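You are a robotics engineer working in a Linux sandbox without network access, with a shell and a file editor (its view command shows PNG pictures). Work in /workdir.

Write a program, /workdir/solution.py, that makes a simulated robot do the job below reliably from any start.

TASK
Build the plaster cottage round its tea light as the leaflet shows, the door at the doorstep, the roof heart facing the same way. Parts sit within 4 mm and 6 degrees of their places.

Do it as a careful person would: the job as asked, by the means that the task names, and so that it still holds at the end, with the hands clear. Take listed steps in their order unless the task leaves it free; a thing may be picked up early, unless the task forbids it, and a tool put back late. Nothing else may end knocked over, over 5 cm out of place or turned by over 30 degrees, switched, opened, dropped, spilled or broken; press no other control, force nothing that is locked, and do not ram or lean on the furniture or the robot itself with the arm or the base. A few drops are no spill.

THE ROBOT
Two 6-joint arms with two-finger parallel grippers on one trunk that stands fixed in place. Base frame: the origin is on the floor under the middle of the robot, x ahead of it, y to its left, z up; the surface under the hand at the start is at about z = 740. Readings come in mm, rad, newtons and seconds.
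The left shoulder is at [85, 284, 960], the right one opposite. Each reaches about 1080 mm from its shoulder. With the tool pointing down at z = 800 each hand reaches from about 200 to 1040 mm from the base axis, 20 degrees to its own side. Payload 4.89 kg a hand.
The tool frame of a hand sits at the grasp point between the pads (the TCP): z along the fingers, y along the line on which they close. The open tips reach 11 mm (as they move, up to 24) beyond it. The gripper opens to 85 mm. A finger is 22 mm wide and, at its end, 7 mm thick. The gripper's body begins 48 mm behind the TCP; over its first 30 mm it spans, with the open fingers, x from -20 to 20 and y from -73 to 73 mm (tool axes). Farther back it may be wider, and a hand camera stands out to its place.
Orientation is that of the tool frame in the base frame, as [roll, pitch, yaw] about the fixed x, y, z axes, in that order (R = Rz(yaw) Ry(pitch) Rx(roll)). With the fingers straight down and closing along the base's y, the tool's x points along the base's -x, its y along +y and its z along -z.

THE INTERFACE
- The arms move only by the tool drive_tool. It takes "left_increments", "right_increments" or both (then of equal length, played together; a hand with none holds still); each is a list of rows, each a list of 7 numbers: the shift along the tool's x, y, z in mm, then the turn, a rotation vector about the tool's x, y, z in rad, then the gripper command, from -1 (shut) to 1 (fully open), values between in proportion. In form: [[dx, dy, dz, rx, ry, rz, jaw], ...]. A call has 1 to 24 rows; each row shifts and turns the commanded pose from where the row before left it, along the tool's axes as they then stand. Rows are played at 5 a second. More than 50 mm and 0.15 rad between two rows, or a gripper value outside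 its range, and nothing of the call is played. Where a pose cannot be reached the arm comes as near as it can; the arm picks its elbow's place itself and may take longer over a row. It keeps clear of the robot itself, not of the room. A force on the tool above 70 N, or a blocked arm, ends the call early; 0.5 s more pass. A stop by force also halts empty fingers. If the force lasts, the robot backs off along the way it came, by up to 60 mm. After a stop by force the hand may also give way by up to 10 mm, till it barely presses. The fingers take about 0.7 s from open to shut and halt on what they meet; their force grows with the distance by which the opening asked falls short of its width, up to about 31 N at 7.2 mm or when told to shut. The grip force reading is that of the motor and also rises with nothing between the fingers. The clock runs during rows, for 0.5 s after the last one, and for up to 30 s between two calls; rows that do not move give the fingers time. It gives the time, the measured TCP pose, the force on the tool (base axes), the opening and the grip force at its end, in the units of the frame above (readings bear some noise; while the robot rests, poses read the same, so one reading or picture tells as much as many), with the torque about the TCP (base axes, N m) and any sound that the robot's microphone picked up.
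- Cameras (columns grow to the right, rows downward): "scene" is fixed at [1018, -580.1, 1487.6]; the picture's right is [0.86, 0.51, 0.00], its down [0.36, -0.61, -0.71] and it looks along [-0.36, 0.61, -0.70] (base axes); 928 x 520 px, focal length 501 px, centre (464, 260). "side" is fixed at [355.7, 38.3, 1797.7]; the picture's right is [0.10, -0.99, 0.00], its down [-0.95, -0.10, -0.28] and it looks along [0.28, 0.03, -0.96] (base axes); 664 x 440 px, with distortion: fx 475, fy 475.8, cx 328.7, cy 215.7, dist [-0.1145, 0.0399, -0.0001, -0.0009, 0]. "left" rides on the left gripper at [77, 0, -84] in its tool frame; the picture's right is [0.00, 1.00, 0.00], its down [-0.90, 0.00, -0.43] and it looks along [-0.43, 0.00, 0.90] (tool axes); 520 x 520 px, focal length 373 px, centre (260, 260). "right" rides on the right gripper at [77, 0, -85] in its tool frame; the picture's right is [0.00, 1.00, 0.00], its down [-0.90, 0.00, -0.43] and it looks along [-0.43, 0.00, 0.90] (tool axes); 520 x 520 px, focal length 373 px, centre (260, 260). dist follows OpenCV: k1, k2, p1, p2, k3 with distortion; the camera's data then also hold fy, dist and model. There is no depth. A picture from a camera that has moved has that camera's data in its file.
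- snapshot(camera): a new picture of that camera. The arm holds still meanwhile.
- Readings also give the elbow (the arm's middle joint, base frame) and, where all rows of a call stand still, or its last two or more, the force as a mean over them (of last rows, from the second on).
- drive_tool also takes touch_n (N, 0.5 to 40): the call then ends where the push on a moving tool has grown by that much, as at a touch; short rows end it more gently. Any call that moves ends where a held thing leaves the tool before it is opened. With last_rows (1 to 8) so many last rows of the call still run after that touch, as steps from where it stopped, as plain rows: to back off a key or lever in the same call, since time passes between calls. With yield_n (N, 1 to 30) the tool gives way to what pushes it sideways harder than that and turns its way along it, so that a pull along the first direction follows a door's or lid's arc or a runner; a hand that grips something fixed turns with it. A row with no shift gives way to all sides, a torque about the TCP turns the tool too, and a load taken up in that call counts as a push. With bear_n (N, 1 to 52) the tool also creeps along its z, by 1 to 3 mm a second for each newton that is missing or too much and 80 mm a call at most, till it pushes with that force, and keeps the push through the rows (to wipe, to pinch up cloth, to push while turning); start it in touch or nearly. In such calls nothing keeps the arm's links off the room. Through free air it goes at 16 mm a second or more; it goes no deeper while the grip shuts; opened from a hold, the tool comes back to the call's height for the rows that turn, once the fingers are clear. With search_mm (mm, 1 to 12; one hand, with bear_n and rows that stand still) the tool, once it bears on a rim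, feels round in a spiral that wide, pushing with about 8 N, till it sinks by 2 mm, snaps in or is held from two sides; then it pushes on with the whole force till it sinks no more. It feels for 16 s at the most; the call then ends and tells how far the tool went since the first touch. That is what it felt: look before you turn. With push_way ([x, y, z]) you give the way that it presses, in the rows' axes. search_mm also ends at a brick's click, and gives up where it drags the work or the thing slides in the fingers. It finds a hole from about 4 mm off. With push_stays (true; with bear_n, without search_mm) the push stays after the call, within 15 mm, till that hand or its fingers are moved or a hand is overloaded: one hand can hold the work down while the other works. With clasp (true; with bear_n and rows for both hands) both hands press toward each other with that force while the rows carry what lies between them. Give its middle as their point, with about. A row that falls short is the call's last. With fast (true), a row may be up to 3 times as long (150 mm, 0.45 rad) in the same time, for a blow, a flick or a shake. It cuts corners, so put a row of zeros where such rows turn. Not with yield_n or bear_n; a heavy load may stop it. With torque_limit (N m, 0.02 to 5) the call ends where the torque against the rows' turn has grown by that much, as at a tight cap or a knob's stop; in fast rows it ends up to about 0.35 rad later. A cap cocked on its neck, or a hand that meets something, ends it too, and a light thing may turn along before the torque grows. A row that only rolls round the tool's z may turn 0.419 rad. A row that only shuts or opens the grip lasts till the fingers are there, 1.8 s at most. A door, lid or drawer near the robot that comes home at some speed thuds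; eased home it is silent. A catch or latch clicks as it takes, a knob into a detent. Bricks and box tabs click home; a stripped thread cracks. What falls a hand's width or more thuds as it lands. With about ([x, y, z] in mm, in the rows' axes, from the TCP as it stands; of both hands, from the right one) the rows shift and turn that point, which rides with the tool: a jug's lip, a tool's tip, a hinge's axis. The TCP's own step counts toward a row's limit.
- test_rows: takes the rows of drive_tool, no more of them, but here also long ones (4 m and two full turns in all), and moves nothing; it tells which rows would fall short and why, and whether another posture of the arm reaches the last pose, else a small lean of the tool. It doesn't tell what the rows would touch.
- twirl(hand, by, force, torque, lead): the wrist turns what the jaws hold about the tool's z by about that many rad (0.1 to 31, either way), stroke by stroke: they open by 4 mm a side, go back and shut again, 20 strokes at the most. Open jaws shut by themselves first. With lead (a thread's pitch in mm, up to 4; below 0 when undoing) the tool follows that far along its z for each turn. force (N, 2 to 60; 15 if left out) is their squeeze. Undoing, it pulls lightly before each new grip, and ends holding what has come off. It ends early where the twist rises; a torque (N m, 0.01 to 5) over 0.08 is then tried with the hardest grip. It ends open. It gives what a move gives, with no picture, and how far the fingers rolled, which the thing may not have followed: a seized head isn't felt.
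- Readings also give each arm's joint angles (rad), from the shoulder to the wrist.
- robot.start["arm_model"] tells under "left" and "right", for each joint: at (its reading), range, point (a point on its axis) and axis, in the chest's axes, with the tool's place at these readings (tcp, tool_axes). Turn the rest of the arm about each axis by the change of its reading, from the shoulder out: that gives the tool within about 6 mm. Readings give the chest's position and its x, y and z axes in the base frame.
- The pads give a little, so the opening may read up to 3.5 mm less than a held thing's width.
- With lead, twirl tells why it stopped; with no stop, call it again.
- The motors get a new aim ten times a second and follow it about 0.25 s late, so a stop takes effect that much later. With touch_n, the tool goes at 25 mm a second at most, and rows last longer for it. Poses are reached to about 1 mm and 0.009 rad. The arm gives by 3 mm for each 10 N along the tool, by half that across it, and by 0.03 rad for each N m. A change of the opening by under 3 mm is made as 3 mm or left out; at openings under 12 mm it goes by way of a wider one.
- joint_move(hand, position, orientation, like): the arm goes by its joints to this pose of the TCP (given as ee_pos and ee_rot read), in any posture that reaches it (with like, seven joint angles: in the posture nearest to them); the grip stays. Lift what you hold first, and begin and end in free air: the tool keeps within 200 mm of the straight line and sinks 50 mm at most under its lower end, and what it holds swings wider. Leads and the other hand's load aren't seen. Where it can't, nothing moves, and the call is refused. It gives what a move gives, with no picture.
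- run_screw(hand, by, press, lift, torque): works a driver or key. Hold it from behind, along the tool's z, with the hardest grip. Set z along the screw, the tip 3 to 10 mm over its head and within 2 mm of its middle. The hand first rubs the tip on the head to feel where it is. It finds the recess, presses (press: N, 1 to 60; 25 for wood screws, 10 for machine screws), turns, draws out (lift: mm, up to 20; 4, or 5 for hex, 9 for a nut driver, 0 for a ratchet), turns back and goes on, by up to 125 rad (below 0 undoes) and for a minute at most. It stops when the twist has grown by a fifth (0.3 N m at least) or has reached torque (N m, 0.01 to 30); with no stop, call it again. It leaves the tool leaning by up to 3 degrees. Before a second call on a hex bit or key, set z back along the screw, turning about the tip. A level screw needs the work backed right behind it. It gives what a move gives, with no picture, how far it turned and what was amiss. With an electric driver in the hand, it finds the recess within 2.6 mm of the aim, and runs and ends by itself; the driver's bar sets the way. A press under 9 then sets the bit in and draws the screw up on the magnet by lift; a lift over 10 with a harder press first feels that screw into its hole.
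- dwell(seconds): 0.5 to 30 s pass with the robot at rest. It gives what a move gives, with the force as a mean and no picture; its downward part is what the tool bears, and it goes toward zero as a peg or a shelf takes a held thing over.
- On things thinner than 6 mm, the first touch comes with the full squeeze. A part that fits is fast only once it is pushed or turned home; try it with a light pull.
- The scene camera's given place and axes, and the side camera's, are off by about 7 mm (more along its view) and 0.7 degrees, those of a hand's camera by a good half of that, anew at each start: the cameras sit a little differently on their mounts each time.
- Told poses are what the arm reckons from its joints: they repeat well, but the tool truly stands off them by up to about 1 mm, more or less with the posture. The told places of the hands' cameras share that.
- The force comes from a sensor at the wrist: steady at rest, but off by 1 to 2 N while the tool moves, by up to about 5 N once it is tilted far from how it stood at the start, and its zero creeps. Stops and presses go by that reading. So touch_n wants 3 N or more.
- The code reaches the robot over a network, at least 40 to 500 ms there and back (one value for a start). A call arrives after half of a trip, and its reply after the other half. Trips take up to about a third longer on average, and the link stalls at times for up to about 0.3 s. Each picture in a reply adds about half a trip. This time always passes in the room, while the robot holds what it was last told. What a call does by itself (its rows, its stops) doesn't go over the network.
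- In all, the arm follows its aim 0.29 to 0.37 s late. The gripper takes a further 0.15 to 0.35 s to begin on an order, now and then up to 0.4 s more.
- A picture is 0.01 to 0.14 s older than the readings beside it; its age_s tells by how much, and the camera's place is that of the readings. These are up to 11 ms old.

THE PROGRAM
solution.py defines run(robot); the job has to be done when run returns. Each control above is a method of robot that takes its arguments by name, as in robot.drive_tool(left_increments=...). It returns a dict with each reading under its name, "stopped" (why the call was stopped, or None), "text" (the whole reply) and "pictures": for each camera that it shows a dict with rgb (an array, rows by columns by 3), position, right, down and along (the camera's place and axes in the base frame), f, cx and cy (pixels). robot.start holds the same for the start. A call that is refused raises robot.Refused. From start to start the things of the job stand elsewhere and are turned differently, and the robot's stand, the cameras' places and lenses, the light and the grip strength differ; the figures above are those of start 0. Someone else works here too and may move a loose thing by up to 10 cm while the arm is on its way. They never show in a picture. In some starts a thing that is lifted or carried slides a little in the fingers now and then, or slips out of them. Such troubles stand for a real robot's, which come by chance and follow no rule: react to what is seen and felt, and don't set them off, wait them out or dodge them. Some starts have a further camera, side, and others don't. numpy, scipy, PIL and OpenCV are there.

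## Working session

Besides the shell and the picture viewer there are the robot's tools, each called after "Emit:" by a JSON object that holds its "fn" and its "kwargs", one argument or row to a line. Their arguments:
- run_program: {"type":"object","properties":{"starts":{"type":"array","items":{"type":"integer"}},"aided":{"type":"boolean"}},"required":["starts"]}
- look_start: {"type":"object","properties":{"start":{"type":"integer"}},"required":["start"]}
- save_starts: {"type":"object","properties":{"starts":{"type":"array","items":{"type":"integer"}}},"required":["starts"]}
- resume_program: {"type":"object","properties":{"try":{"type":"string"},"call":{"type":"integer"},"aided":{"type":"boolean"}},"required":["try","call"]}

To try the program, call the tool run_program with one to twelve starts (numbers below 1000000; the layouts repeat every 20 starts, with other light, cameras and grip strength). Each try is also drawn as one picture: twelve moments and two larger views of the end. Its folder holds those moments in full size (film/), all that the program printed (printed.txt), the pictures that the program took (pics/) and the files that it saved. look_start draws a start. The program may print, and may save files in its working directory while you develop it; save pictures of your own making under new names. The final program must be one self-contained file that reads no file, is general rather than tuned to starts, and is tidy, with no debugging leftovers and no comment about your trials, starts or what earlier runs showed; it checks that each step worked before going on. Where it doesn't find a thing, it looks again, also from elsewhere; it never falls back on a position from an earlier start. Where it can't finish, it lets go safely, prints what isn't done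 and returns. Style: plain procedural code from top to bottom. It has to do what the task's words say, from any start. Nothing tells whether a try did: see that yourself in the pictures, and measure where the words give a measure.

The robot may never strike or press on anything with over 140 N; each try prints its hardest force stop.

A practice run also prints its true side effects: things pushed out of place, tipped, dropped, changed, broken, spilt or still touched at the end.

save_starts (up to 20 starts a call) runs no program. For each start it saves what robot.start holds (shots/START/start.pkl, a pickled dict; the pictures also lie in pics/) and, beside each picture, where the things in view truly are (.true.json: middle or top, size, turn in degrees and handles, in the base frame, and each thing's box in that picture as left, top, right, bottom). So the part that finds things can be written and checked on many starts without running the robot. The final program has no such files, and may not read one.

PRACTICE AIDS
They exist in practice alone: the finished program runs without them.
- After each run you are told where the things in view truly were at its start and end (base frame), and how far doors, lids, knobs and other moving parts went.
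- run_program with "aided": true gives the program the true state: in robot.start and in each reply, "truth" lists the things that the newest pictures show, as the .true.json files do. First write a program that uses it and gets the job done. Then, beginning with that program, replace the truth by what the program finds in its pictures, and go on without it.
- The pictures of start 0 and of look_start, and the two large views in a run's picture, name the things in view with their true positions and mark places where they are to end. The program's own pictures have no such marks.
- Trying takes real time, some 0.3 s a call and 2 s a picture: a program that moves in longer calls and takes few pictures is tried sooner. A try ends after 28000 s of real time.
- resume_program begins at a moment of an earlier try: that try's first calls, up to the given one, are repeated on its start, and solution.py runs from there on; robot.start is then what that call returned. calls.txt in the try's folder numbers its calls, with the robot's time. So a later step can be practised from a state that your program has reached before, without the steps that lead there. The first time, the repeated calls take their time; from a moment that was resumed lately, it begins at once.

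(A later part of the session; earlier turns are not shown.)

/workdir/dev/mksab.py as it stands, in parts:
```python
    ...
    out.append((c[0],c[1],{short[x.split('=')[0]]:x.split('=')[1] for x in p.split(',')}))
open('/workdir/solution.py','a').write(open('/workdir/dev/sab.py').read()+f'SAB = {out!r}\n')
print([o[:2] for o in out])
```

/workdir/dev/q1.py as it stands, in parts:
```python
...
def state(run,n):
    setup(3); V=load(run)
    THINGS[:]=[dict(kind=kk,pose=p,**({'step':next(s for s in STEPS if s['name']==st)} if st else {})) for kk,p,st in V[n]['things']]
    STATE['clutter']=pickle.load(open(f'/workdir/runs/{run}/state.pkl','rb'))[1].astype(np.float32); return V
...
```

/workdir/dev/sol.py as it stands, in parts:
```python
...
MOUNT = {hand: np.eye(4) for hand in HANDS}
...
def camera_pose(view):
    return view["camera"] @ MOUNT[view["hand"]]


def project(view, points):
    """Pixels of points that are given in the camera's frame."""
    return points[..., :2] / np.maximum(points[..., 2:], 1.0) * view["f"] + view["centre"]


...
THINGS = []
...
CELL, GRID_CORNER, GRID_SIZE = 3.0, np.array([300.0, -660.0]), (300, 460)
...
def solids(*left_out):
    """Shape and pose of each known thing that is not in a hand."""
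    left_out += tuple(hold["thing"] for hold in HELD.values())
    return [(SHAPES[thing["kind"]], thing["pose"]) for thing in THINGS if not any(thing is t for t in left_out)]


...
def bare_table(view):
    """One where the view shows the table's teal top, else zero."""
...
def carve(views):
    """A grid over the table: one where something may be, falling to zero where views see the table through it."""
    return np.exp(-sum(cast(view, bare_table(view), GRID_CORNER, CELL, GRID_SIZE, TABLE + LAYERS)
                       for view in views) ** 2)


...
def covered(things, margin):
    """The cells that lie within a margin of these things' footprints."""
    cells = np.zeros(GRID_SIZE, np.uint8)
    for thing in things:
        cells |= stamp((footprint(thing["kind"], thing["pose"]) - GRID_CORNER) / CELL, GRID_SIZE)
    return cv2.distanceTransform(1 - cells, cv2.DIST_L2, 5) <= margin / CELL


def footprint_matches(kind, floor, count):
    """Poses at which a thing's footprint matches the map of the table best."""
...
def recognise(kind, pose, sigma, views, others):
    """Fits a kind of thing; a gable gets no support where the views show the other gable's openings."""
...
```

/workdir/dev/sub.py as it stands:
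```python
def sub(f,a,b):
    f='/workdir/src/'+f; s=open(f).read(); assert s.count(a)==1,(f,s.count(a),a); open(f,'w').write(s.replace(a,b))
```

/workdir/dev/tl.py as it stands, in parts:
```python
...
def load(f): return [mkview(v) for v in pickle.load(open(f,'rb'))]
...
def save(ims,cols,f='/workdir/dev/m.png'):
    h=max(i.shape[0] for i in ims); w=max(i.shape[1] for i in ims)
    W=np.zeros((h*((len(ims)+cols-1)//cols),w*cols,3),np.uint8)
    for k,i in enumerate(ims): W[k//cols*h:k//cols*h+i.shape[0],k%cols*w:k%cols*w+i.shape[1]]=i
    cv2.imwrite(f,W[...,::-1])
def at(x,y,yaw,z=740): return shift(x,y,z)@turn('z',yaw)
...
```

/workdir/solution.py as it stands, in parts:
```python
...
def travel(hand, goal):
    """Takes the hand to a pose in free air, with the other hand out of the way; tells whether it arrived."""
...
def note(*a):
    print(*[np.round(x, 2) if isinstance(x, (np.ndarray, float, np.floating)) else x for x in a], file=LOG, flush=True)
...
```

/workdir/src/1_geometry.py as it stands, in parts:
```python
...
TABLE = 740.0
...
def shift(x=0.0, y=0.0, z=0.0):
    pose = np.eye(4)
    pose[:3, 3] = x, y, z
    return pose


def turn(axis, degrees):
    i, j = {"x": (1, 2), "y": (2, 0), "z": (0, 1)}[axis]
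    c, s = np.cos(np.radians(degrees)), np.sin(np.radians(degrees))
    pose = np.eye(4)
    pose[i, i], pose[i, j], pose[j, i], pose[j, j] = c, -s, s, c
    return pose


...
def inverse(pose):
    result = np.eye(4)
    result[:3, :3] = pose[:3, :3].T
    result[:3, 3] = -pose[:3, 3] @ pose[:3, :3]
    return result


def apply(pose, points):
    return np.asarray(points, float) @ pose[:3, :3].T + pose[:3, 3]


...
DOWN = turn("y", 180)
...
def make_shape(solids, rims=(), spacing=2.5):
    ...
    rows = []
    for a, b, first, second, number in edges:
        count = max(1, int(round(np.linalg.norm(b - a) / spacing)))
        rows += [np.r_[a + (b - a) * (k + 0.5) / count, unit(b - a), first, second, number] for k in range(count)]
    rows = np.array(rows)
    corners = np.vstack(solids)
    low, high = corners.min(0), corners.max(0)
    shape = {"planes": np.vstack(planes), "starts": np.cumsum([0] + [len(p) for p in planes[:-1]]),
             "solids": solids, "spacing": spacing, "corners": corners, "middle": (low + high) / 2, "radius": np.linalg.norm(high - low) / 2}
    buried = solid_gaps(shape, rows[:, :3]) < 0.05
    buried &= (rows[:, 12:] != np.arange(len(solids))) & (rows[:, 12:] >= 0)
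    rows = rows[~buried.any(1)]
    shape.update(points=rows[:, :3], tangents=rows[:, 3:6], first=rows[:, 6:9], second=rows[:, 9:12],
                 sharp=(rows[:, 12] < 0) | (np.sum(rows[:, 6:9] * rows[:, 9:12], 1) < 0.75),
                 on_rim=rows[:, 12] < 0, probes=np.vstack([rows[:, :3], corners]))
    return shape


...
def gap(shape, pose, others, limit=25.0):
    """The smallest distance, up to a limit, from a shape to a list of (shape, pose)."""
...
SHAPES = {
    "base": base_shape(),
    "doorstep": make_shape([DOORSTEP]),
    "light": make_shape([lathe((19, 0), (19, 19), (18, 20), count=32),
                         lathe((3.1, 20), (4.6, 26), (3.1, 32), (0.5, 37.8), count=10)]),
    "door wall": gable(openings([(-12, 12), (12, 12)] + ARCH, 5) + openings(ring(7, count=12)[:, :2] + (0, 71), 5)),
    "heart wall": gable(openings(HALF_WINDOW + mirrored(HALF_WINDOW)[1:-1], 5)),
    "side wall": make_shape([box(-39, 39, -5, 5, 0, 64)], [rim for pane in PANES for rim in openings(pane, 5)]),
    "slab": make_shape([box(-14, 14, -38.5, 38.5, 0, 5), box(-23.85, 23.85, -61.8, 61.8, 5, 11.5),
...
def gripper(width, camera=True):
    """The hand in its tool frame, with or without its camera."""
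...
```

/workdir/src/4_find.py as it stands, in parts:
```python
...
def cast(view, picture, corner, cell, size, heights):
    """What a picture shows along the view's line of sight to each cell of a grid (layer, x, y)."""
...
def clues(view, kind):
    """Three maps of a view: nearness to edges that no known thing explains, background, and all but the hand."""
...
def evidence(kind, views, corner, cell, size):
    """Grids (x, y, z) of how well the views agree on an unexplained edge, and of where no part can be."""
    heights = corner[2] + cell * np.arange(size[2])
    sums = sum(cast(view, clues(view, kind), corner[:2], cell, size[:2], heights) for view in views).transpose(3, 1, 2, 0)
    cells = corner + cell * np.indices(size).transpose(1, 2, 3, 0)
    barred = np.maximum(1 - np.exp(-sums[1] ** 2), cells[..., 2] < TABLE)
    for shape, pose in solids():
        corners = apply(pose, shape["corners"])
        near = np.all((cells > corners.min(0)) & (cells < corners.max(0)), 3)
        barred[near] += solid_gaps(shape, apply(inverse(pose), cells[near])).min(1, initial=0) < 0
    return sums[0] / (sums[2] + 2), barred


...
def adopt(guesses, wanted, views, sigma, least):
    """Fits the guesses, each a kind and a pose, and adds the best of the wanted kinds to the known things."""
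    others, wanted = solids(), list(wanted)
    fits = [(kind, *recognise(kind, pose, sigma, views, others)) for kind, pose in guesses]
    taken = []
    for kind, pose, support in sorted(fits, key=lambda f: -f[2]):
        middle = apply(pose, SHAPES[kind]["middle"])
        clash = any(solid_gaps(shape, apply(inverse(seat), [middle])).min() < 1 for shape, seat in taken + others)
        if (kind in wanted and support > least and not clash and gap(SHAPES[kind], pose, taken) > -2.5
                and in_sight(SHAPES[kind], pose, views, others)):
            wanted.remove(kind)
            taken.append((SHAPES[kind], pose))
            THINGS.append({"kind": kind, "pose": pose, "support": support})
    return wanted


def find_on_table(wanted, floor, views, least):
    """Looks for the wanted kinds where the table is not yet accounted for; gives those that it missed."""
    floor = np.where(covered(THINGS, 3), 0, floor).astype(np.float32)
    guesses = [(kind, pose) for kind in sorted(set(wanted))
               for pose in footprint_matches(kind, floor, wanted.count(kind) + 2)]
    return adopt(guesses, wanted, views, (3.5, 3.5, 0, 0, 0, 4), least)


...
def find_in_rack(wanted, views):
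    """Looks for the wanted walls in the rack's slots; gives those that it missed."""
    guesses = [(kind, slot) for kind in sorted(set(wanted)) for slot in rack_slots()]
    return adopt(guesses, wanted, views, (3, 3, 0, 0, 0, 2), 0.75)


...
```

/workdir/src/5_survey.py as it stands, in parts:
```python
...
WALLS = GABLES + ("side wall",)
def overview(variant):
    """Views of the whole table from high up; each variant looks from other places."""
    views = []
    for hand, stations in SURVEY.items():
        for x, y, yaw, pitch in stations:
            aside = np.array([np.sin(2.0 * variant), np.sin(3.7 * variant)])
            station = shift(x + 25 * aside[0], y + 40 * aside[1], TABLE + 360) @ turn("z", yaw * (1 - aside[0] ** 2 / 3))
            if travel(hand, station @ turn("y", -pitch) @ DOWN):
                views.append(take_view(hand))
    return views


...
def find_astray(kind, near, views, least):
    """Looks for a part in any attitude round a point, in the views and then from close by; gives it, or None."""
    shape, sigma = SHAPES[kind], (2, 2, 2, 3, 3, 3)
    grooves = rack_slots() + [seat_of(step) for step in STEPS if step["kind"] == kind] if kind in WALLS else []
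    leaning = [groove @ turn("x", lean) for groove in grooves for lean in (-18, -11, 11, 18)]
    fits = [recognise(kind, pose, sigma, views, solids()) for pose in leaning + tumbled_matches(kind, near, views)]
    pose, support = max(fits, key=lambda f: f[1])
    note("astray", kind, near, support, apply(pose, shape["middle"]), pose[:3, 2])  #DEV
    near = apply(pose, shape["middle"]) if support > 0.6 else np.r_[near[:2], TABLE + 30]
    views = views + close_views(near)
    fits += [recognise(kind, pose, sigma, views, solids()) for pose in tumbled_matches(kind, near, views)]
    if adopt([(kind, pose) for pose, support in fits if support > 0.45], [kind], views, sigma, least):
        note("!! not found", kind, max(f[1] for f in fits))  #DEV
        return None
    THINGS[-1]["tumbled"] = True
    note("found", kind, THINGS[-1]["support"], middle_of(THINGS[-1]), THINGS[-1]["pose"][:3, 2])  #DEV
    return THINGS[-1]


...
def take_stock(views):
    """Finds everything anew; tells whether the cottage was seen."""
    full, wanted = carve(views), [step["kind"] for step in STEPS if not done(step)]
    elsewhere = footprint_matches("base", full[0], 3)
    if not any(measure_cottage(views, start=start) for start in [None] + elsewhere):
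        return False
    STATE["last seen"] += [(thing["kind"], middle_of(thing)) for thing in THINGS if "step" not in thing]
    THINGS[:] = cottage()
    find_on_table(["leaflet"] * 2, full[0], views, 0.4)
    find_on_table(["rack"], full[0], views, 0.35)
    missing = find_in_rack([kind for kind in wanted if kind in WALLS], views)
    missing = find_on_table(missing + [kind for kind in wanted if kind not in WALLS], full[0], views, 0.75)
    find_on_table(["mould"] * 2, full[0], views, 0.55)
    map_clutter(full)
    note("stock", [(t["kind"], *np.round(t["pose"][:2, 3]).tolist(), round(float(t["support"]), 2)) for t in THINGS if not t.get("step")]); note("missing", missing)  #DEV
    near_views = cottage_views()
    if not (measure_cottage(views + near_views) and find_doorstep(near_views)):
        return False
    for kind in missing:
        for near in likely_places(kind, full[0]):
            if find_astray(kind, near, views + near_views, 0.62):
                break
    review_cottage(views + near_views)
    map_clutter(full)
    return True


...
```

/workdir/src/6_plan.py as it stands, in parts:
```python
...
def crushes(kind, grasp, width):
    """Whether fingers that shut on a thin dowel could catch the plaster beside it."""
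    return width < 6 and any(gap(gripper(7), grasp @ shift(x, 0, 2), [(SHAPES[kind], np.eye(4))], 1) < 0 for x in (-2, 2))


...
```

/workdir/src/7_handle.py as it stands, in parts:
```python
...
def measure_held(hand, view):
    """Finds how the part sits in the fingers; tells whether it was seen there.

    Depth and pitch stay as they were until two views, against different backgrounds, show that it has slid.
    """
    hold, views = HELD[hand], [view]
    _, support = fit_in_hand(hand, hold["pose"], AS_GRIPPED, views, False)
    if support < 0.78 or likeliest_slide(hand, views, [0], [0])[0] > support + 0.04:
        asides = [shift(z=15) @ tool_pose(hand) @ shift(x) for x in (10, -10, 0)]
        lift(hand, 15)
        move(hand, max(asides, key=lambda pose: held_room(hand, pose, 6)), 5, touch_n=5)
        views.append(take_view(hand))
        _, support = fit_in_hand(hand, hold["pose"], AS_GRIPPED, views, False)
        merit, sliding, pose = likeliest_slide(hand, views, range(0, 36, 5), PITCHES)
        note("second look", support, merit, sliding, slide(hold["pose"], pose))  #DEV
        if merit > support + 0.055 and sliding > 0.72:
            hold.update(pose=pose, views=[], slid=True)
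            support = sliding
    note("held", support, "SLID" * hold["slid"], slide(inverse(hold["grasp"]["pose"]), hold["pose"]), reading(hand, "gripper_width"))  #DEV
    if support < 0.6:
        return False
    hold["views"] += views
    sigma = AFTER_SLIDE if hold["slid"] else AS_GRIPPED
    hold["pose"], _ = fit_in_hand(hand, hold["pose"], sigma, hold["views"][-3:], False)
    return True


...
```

View /workdir/dev/m.png

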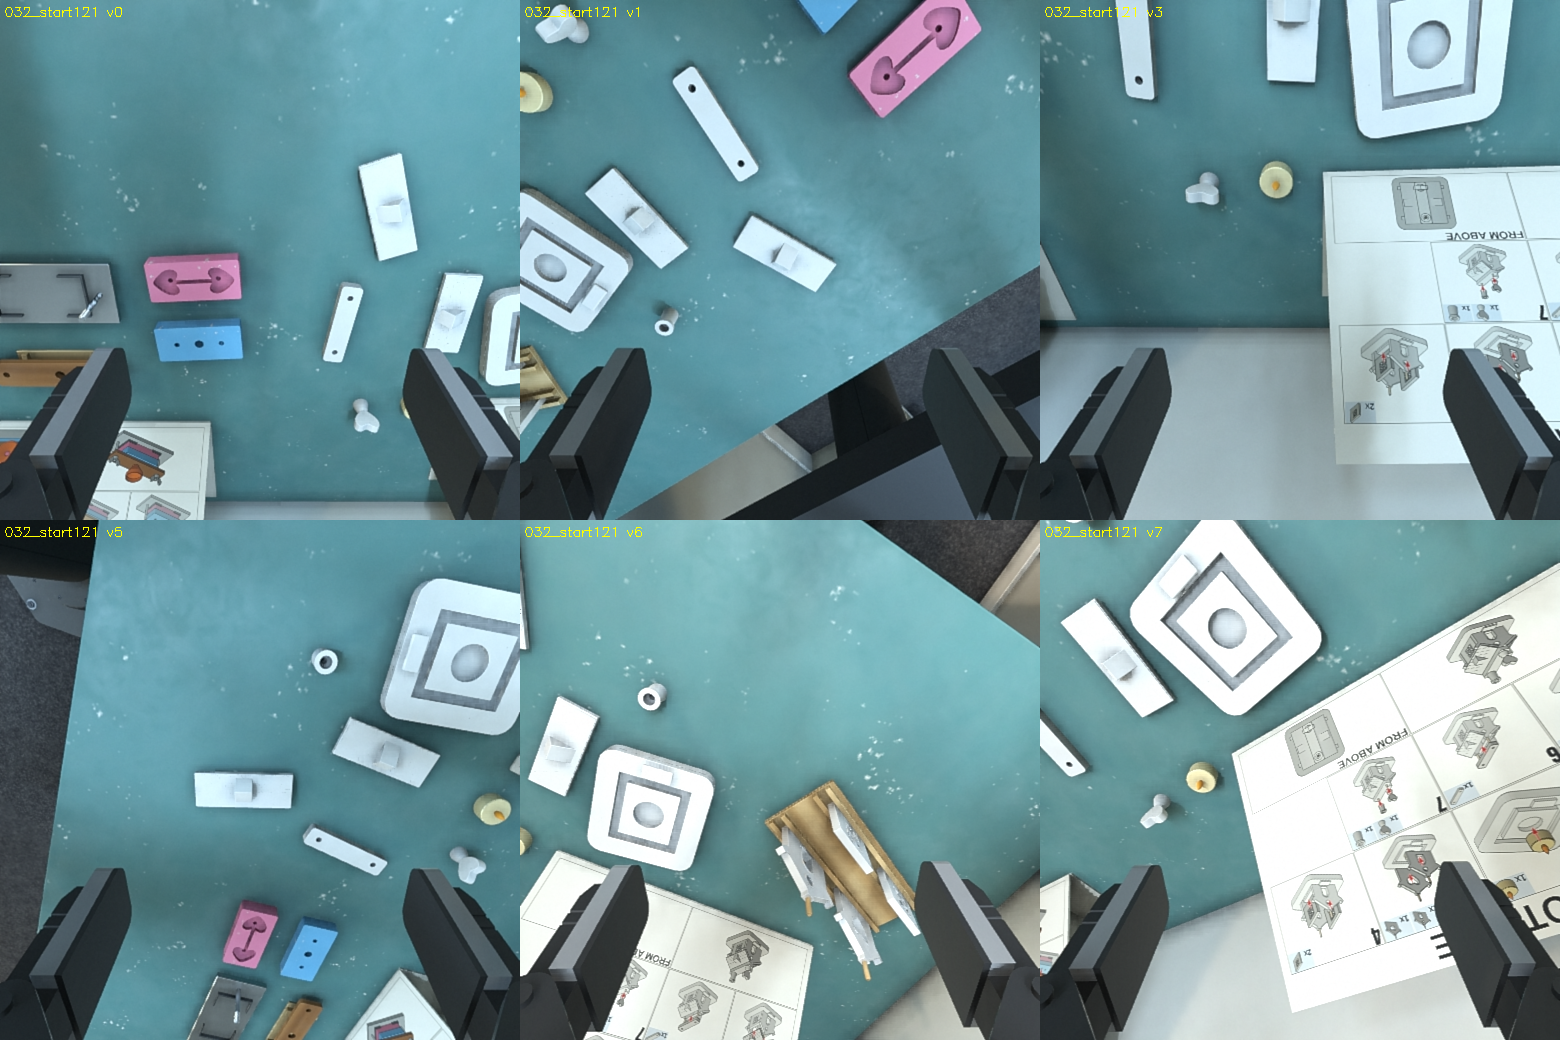

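```bash
cd /workdir/dev; export OMP_NUM_THREADS=1; cat > u1.py <<'E'
from tl import *
V,F=pickle.load(open('/workdir/runs/032_start121/views.pkl','rb'))
vs=[{**v,'image':v['image'].astype(np.float32)} for v in V[:12]]
T,cl,M,PV,L=pickle.load(open('/workdir/runs/032_start121/state.pkl','rb'))
MOUNT.update(M)
full=carve(vs)
i,j=np.rint((np.array([556,4])-GRID_CORNER)/CELL).astype(int)
print(full[0][i-6:i+7,j-6:j+7].round(1))
THINGS[:]=[dict(kind=k,pose=p) for k,p,s in V[25]['things'] if k in('base','leaflet','rack','door wall','heart wall','side wall')]
floor=np.where(covered(THINGS,3),0,full[0]).astype(np.float32)
for p in footprint_matches('chimney',floor,8): print(p[:2,3], recognise('chimney',p,(3.5,3.5,0,0,0,4),vs,solids())[1])
print(recognise('chimney',at(556,4,0),(3.5,3.5,0,0,0,4),vs,solids()))
ims=[]
for v in vs:
    c=project(v,apply(inverse(camera_pose(v)),[556,4,750.]))
    if (c>30).all() and (c<490).all():
        x,y=c.astype(int); b=bare_table(v)
        a=v['image'][y-30:y+30,x-30:x+30].astype(np.uint8); b=np.repeat(b[y-30:y+30,x-30:x+30,None]*255,3,2).astype(np.uint8)
        ims.append(cv2.resize(np.vstack([a,b]),None,fx=3,fy=3))
save(ims,8)
E
python3 u1.py
```

```text
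[[0.  0.  0.  0.  0.  0.  0.  0.  0.  0.  0.  0.  0. ]
 [0.  0.  0.  0.  0.  0.  0.  0.  0.  0.  0.  0.  0. ]
 [0.  0.  0.  0.  0.  0.  0.  0.  0.  0.  0.  0.  0. ]
 [0.  0.  0.  0.  0.  0.4 1.  0.5 0.2 0.  0.  0.  0. ]
 [0.  0.  0.  0.  1.  1.  1.  1.  1.  0.  0.  0.  0. ]
 [0.  0.  0.  0.8 1.  1.  1.  1.  1.  1.  0.  0.  0. ]
 [0.  0.  0.  0.8 1.  1.  1.  1.  1.  1.  0.  0.  0. ]
 [0.  0.  0.  0.6 1.  1.  1.  1.  1.  1.  0.  0.  0. ]
 [0.  0.  0.  0.3 1.  1.  1.  1.  1.  1.  0.  0.  0. ]
 [0.  0.  0.  0.  0.1 1.  1.  1.  1.  0.9 0.  0.  0. ]
 [0.  0.  0.  0.  0.  0.  0.3 0.1 0.  0.  0.  0.  0. ]
 [0.  0.  0.  0.  0.  0.  0.  0.  0.  0.  0.  0.  0. ]
 [0.  0.  0.  0.  0.  0.  0.  0.  0.  0.  0.  0.  0. ]]
[ 852. -174.] 0.4838506863988345
[ 744. -228.] 0.30711915499499176
[ 642. -213.] 0.34986051911838684
[555.   3.] 0.8546874375623932
[855. -93.] 0.3253271818363873
[ 702. -222.] 0.13677972706609112
[837. -87.] 0.49345556946593705
[ 678. -219.] 0.13773062789936646
(array([[  1.  ,  -0.  ,   0.  , 556.21],
       [  0.  ,   1.  ,   0.  ,   4.31],
       [  0.  ,   0.  ,   1.  , 740.  ],
       [  0.  ,   0.  ,   0.  ,   1.  ]]), np.float64(0.8545085046823733))
```

View /workdir/dev/m.png

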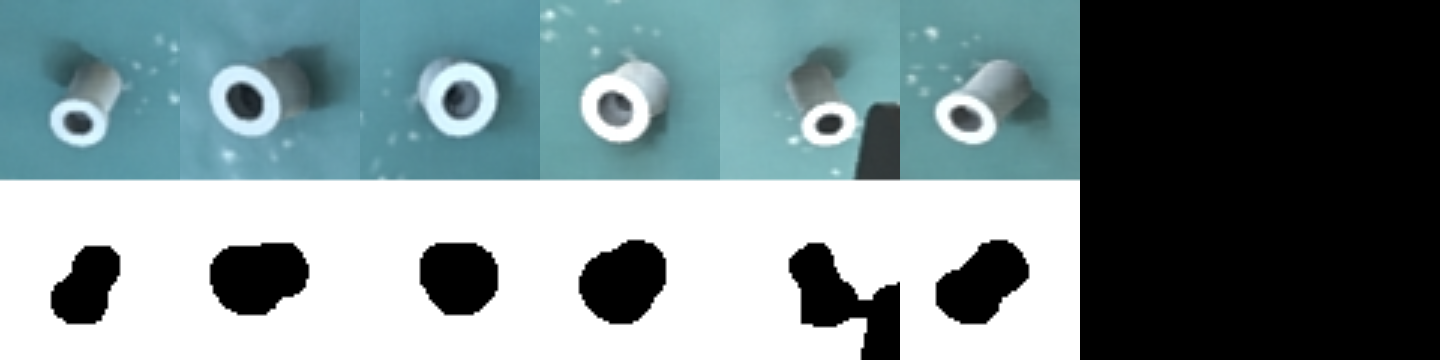

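```bash
cd /workdir; grep -h "^found" runs/0[23]*/log.txt | sed -E 's/^found ([a-z ]+) ([0-9.]+).*/\1 \2/' | sort | awk '{k=$1; if (NF==3) k=$1$2; a[k]=a[k]" "$NF} END{for(k in a) print k, a[k]}'; echo; grep -h "not found" runs/0[23]*/log.txt | sed -E 's/^!! not found ([a-z ]+) ([0-9.]+).*/\1 \2/' | sort | awk '{k=$1; if (NF==3) k=$1$2; a[k]=a[k]" "$NF} END{for(k in a) print k, a[k]}'; grep -v "^steer\|  view" runs/032_start125/log.txt | awk '/===== first side/{c++} c>=1&&c<3' | cut -c1-200 | grep -v ^built
```

```text
sidewall  0.68 0.7 0.76 0.79 0.84 0.86 0.86 0.87 0.87 0.88 0.88 0.88 0.88 0.88 0.88 0.89 0.89 0.89 0.89 0.89 0.9 0.9 0.9 0.9 0.9 0.91 0.91 0.92 0.92 0.93 0.95 0.95 0.95 0.95 0.95 0.96 0.96 0.96 0.96 0.96 0.97 0.98 0.99
light  0.9 0.93 0.94 0.94 0.94
doorwall  0.65 0.66 0.84 0.85 0.86 0.87 0.87 0.88 0.89 0.89 0.89 0.9 0.9 0.91 0.91 0.91 0.91 0.91 0.91 0.92 0.92 0.92 0.92 0.92 0.93 0.93 0.93 0.93 0.93 0.93 0.93 0.93 0.93 0.94 0.94 0.94 0.95 0.95
chimney  0.85 0.92
beam  0.9 0.9 0.96 0.98
heartwall  0.64 0.74 0.79 0.8 0.81 0.87 0.87 0.87 0.87 0.88 0.88 0.88 0.88 0.89 0.89 0.89 0.91 0.92 0.92 0.92 0.92 0.92 0.92 0.92 0.93 0.93 0.93 0.93 0.94 0.94 0.94 0.94 0.95 0.95 0.96 0.96 0.96 0.97 0.98
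slab  0.76 0.82 0.89 0.89 0.9 0.9 0.91 0.94 0.96
heart  0.89 0.89 0.89 0.9 0.9 0.9 0.9 0.9 0.91 0.93 0.93 0.94 0.95

sidewall  0.49 0.49 0.49 0.49 0.5 0.5 0.5 0.51 0.51 0.52 0.52 0.55 0.56 0.56 0.57 0.57 0.57 0.57 0.58 0.79
doorwall  0.44 0.48 0.49 0.49 0.49 0.5 0.5 0.5 0.51 0.51 0.51 0.51 0.52 0.52 0.53 0.53 0.57 0.6 0.6 0.6 0.62 0.64 0.66 0.78 0.81 0.91 0.93 0.93 0.94 0.94 0.94 0.95
chimney  0.63 0.64
heartwall  0.32 0.35 0.42 0.42 0.43 0.45 0.46 0.46 0.47 0.47 0.47 0.47 0.48 0.49 0.49 0.49 0.51 0.52 0.54 0.55 0.55 0.56 0.56 0.56 0.59 0.6 0.6 0.6 0.61 0.62 0.65 0.65 0.66 0.68 0.7 0.71 0.93
heart  0.47
===== first side wall 384.9
pick side wall left 1.0 [-0.13 -0.08  0.    0.    0.   -0.23] 0.46
gripped 9.9 19.1 [-0.3 -0.7  0.8] [-0.    0.   66.75  0.   -0.    0.  ]
stopped left stopped in row 8 (left hand): the held thing left the tool; the commanded pose is now the measured one [643.  256.2 864.7] [-0.7 -0.1  0.6]
cottage 0.95 [-0.    0.36  0.1   0.    0.   -0.  ] 740.34
stock [('base', 719.0, 97.0, 0.74), ('leaflet', 1022.0, 141.0, 0.9), ('leaflet', 1036.0, -575.0, 0.89), ('rack', 668.0, 327.0, 0.93), ('side wall', 625.0, 387.0, 0.98), ('side wall', 647.0, 257.0, 0.7
missing []
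cottage 0.95 [-0.    0.01 -0.09  0.    0.   -0.03] 740.25
doorstep 0.92 0.08
===== first side wall 515.5
pick side wall left 0.67 [2.97 3.95 0.   0.   0.   0.03] 0.46
stopped left stopped in row 10 (left hand): the force on the tool changed by as much as was asked; the commanded pose now lies on the row's line, as far along as the tool got [642.6 259.3 834.1] [-0.1
cottage 0.95 [ 0.06  0.1   0.09  0.    0.   -0.  ] 740.34
stock [('base', 719.0, 97.0, 0.74), ('leaflet', 1022.0, 140.0, 0.93), ('leaflet', 1036.0, -574.0, 0.9), ('rack', 669.0, 326.0, 0.92), ('side wall', 625.0, 387.0, 0.99), ('beam', 730.0, -161.0, 0.98), 
missing ['side wall']
cottage 0.95 [-0.04 -0.06 -0.15  0.    0.    0.01] 740.19
doorstep 0.94 0.09
astray side wall [642.86 259.06 780.  ] 0.95 [648.52 256.64 780.25] [0.24 0.03 0.97]
found side wall 0.96 [648.56 256.56 780.23] [0.24 0.03 0.97]
```

```bash
cd /workdir; python3 - <<'E'
import glob,collections
D=collections.defaultdict(list);L=collections.defaultdict(list)
for f in sorted(glob.glob('runs/02[5-9]*/log.txt')+glob.glob('runs/03*/log.txt')):
    first=True
    for l in open(f):
        if l.startswith('stock'):
            for k,x,y,s in eval(l[6:]):
                (D if first else L)[k].append((s,f.split('/')[1]))
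            first=False
for k in D: print(k,len(D[k]),[s for s,_ in sorted(D[k])[:8]],'later',[(s,f) for s,f in sorted(L[k])[:4]] if 'wall' in k else [s for s,_ in sorted(L[k])[:8]])
import re
P=collections.defaultdict(list)
for f in sorted(glob.glob('runs/02[5-9]*/log.txt')+glob.glob('runs/03*/log.txt')):
    for l in open(f):
        m=re.match(r'pick (.*) (left|right) (\S+)',l)
        if m: P[m.group(1)].append(float(m.group(3)))
for k in P: print('pick',k,len(P[k]),sorted(P[k])[:12])
E
```

```text
base 62 [0.42, 0.44, 0.44, 0.45, 0.45, 0.46, 0.46, 0.48] later [0.42, 0.42, 0.42, 0.42, 0.42, 0.44, 0.44, 0.45]
leaflet 124 [0.72, 0.74, 0.75, 0.76, 0.76, 0.76, 0.76, 0.76] later [0.43, 0.45, 0.46, 0.62, 0.64, 0.66, 0.72, 0.73]
rack 62 [0.61, 0.62, 0.62, 0.62, 0.63, 0.63, 0.64, 0.66] later [0.58, 0.58, 0.58, 0.59, 0.65, 0.66, 0.66, 0.67]
side wall 124 [0.83, 0.84, 0.85, 0.85, 0.85, 0.85, 0.87, 0.87] later [(0.79, '032_start125'), (0.84, '031_start69'), (0.85, '026_start61'), (0.86, '031_start69')]
door wall 62 [0.84, 0.84, 0.85, 0.86, 0.86, 0.87, 0.87, 0.88] later [(0.83, '031_start66'), (0.87, '026_start66'), (0.87, '028_start66'), (0.87, '031_start69')]
heart wall 62 [0.85, 0.85, 0.85, 0.85, 0.86, 0.86, 0.86, 0.87] later [(0.83, '028_start69'), (0.84, '031_start69'), (0.85, '029_start108'), (0.86, '029_start108')]
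light 62 [0.88, 0.88, 0.88, 0.88, 0.88, 0.88, 0.88, 0.89] later [0.87, 0.9, 0.92, 0.92, 0.92, 0.94, 0.94, 0.95]
heart 62 [0.88, 0.88, 0.88, 0.89, 0.89, 0.9, 0.9, 0.9] later [0.86, 0.87, 0.87, 0.87, 0.88, 0.88, 0.89, 0.89]
slab 124 [0.8, 0.82, 0.82, 0.83, 0.84, 0.84, 0.84, 0.85] later [0.76, 0.8, 0.8, 0.8, 0.8, 0.81, 0.82, 0.82]
beam 62 [0.8, 0.83, 0.84, 0.84, 0.86, 0.87, 0.87, 0.87] later [0.78, 0.79, 0.79, 0.8, 0.8, 0.81, 0.81, 0.81]
chimney 61 [0.78, 0.82, 0.82, 0.83, 0.83, 0.85, 0.85, 0.85] later [0.81, 0.81, 0.81, 0.82, 0.82, 0.82, 0.82, 0.83]
mould 124 [0.84, 0.86, 0.86, 0.86, 0.86, 0.86, 0.87, 0.87] later [0.76, 0.81, 0.83, 0.83, 0.83, 0.83, 0.83, 0.83]
pick light 78 [0.0, 0.87, 0.87, 0.88, 0.88, 0.88, 0.88, 0.88, 0.89, 0.89, 0.89, 0.89]
pick door wall 142 [0.22, 0.67, 0.89, 0.9, 0.9, 0.91, 0.92, 0.92, 0.92, 0.92, 0.92, 0.92]
pick heart wall 78 [0.9, 0.92, 0.92, 0.92, 0.92, 0.93, 0.93, 0.93, 0.93, 0.93, 0.93, 0.94]
pick side wall 136 [0.67, 0.85, 0.92, 0.95, 0.96, 0.96, 0.97, 0.97, 0.97, 0.97, 0.97, 0.97]
pick slab 114 [0.85, 0.85, 0.86, 0.86, 0.86, 0.87, 0.87, 0.88, 0.88, 0.88, 0.88, 0.88]
pick beam 54 [0.93, 0.93, 0.94, 0.94, 0.94, 0.95, 0.96, 0.97, 0.97, 0.97, 0.98, 0.99]
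pick heart 55 [0.91, 0.91, 0.91, 0.91, 0.92, 0.94, 0.94, 0.94, 0.94, 0.95, 0.95, 0.95]
pick chimney 54 [0.81, 0.81, 0.81, 0.83, 0.83, 0.84, 0.84, 0.84, 0.85, 0.85, 0.85, 0.85]
```

```bash
cd /workdir; grep -A7 -E "^pick .* (left|right) 0\.[4-7]" runs/02[0-9]*/log.txt runs/03*/log.txt | grep -v "  view\|steer" | sed 's/runs.//; s/.log.txt//' | cut -c1-170 | head -50
```

```text
020_start9:pick side wall left 0.79 [ 3.11  0.3   0.    0.    0.   -0.98]
020_start9-gripped 10.0 16.4 [-0.9 -0.2  0.5] [  -0.      0.     66.75   -0.     -0.   -180.  ]
020_start9-!! LENS [ 1.41 -0.53 -0.11  0.06  0.07 -0.02]
020_start9-held 0.52 0.57  [-0.   -0.77  0.    0.01 -0.   -0.13] 10.0
--
025_start44:pick door wall left 0.67 [-1.31 -0.81 -4.65  1.82 -0.09 -0.5 ] 9.11
025_start44-gripped 2.8 0.1 [ 0.9  1.1 -1.2] [ -7.29   7.29 132.24 -10.6  -25.59 -44.15]
--
032_start125:pick side wall left 0.67 [2.97 3.95 0.   0.   0.   0.03] 0.46
032_start125-stopped left stopped in row 10 (left hand): the force on the tool changed by as much as was asked; the commanded pose now lies on the row's line, as far alon
```

```bash
cd /workdir/dev; cp -r ../src src_032; python3 - <<'E'
from sub import sub
sub('4_find.py','''            THINGS.append({"kind": kind, "pose": pose, "support": support})
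''','''            THINGS.append({"kind": kind, "pose": pose})
            THINGS[-1]["support"] = support  #DEV
''')
sub('4_find.py','(3, 3, 0, 0, 0, 2), 0.75)','(3, 3, 0, 0, 0, 2), 0.81)')
sub('5_survey.py','for lean in (-18, -11, 11, 18)]','for lean in (-18, -11, 0, 11, 18)]')
sub('5_survey.py','''    find_on_table(["mould"] * 2, full[0], views, 0.55)
''','''    find_on_table(["mould"] * 2, full[0], views, 0.55)
    missing = find_on_table(missing, full[0], views, 0.75)
''')
sub('5_survey.py','views + near_views, 0.62):','views + near_views, 0.62 if kind in WALLS else 0.72):')
sub('7_handle.py','''    if support < 0.6:
        return False
    thing["pose"], goal''','''    if support < 0.72:
        return False
    thing["pose"], goal''')
E
cat > mkfinal.py <<'E'
import glob,re,ast,collections
text='\n\n\n'.join(open(f).read().strip('\n') for f in sorted(glob.glob('/workdir/src/[0-9]*.py')))+'\n'
text=''.join(l for l in text.splitlines(True) if '#DEV' not in l)
tree=ast.parse(text)
assert 'note(' not in text and 'open(' not in text.replace('_open(','')
open('/workdir/solution.py','w').write(text)
loads=collections.Counter(n.id for n in ast.walk(tree) if isinstance(n,ast.Name) and isinstance(n.ctx,ast.Load))
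for n in tree.body:
    names=[n.name] if isinstance(n,ast.FunctionDef) else [x.id for x in ast.walk(n) if isinstance(x,ast.Name) and isinstance(x.ctx,ast.Store)] if isinstance(n,ast.Assign) else [(a.asname or a.name) for a in n.names] if isinstance(n,(ast.Import,ast.ImportFrom)) else []
    for k in names:
        if not loads[k]: print('unused',k)
    if isinstance(n,ast.FunctionDef):
        st={x.id for x in ast.walk(n) if isinstance(x,ast.Name) and isinstance(x.ctx,ast.Store)}|{a.arg for a in n.args.args}
        ld={x.id for x in ast.walk(n) if isinstance(x,ast.Name) and isinstance(x.ctx,ast.Load)}
        if st-ld-{'_'}: print('unused local',n.name,st-ld-{'_'})
print(len(text.splitlines()),'lines; long:',[(i+1,len(l)) for i,l in enumerate(text.splitlines()) if len(l)>120])
print('blank runs',len(re.findall(r'\n{4,}',text)))
E
python3 mkfinal.py; python3 -m pyflakes ../solution.py 2>&1 | head; grep -n "#" ../solution.py
```

```text
unused run
1535 lines; long: [(132, 140), (713, 122), (862, 121), (1158, 122)]
blank runs 0
python3.13: No module named pyflakes
23:# ---------------------------------------------------------------- poses
74:# ---------------------------------------------------------------- shapes
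266:# ---------------------------------------------------------------- fitting shapes to pictures
269:SPREAD = 0.3  # pixels by which blur may move all outlines outward
396:# ---------------------------------------------------------------- the arms
401:OPENING, RELEASE, SQUEEZE = 16, 9, 2.6  # the jaws against a part's width: before, after and during a grip
604:# ---------------------------------------------------------------- finding things
846:# ---------------------------------------------------------------- looking round
1026:# ---------------------------------------------------------------- planning a grip
1029:# Each step: the part, its seat on the base, the walls that it has to fit, and the heights
1030:# above the seat at which it enters something.
1045:# Each grip: its middle, the turn of its closing line from the part's y, its width, how far
1046:# the fingertips may pass the middle, and how much it is disliked.
1057:# Further grips that only serve to stand a fallen part up, and the turn that lays each part on its side.
1066:LOOK = 70  # how far the hand stands back to look at a part
1224:# ---------------------------------------------------------------- picking and placing
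1228:READS_SHORT = shift(x=0.35)  # a held part sits this much nearer to the hand's camera than its edges tell
1232:SETBACKS = 5  # new beginnings that one step is granted
1474:# ---------------------------------------------------------------- the job
```

```bash
cd /workdir/dev; python3 - <<'E'
from sub import sub
sub('1_geometry.py','''             "solids": solids, "spacing": spacing, "corners": corners, "middle": (low + high) / 2, "radius": np.linalg.norm(high - low) / 2}''','''             "solids": solids, "spacing": spacing, "corners": corners, "middle": (low + high) / 2,
             "radius": np.linalg.norm(high - low) / 2}''')
sub('4_find.py','''    sums = sum(cast(view, clues(view, kind), corner[:2], cell, size[:2], heights) for view in views).transpose(3, 1, 2, 0)
''','''    layers = sum(cast(view, clues(view, kind), corner[:2], cell, size[:2], heights) for view in views)
    sums = layers.transpose(3, 1, 2, 0)
''')
sub('5_survey.py','''            station = shift(x + 25 * aside[0], y + 40 * aside[1], TABLE + 360) @ turn("z", yaw * (1 - aside[0] ** 2 / 3))
            if travel(hand, station @ turn("y", -pitch) @ DOWN):''','''            station = shift(x + 25 * aside[0], y + 40 * aside[1], TABLE + 360)
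            if travel(hand, station @ turn("z", yaw * (1 - aside[0] ** 2 / 3)) @ turn("y", -pitch) @ DOWN):''')
sub('6_plan.py','''    return width < 6 and any(gap(gripper(7), grasp @ shift(x, 0, 2), [(SHAPES[kind], np.eye(4))], 1) < 0 for x in (-2, 2))
''','''    part = [(SHAPES[kind], np.eye(4))]
    return width < 6 and any(gap(gripper(7), grasp @ shift(x, 0, 2), part, 1) < 0 for x in (-2, 2))
''')
E
python3 mkfinal.py; cd ..; md5sum solution.py; cp solution.py dev/final_a.py; python3 -c "import solution; print('ok')"; rm -rf __pycache__
```

```text
unused run
1538 lines; long: []
blank runs 0
55aac2cf8dc9af682286f25bbccb84fc  solution.py
ok
```

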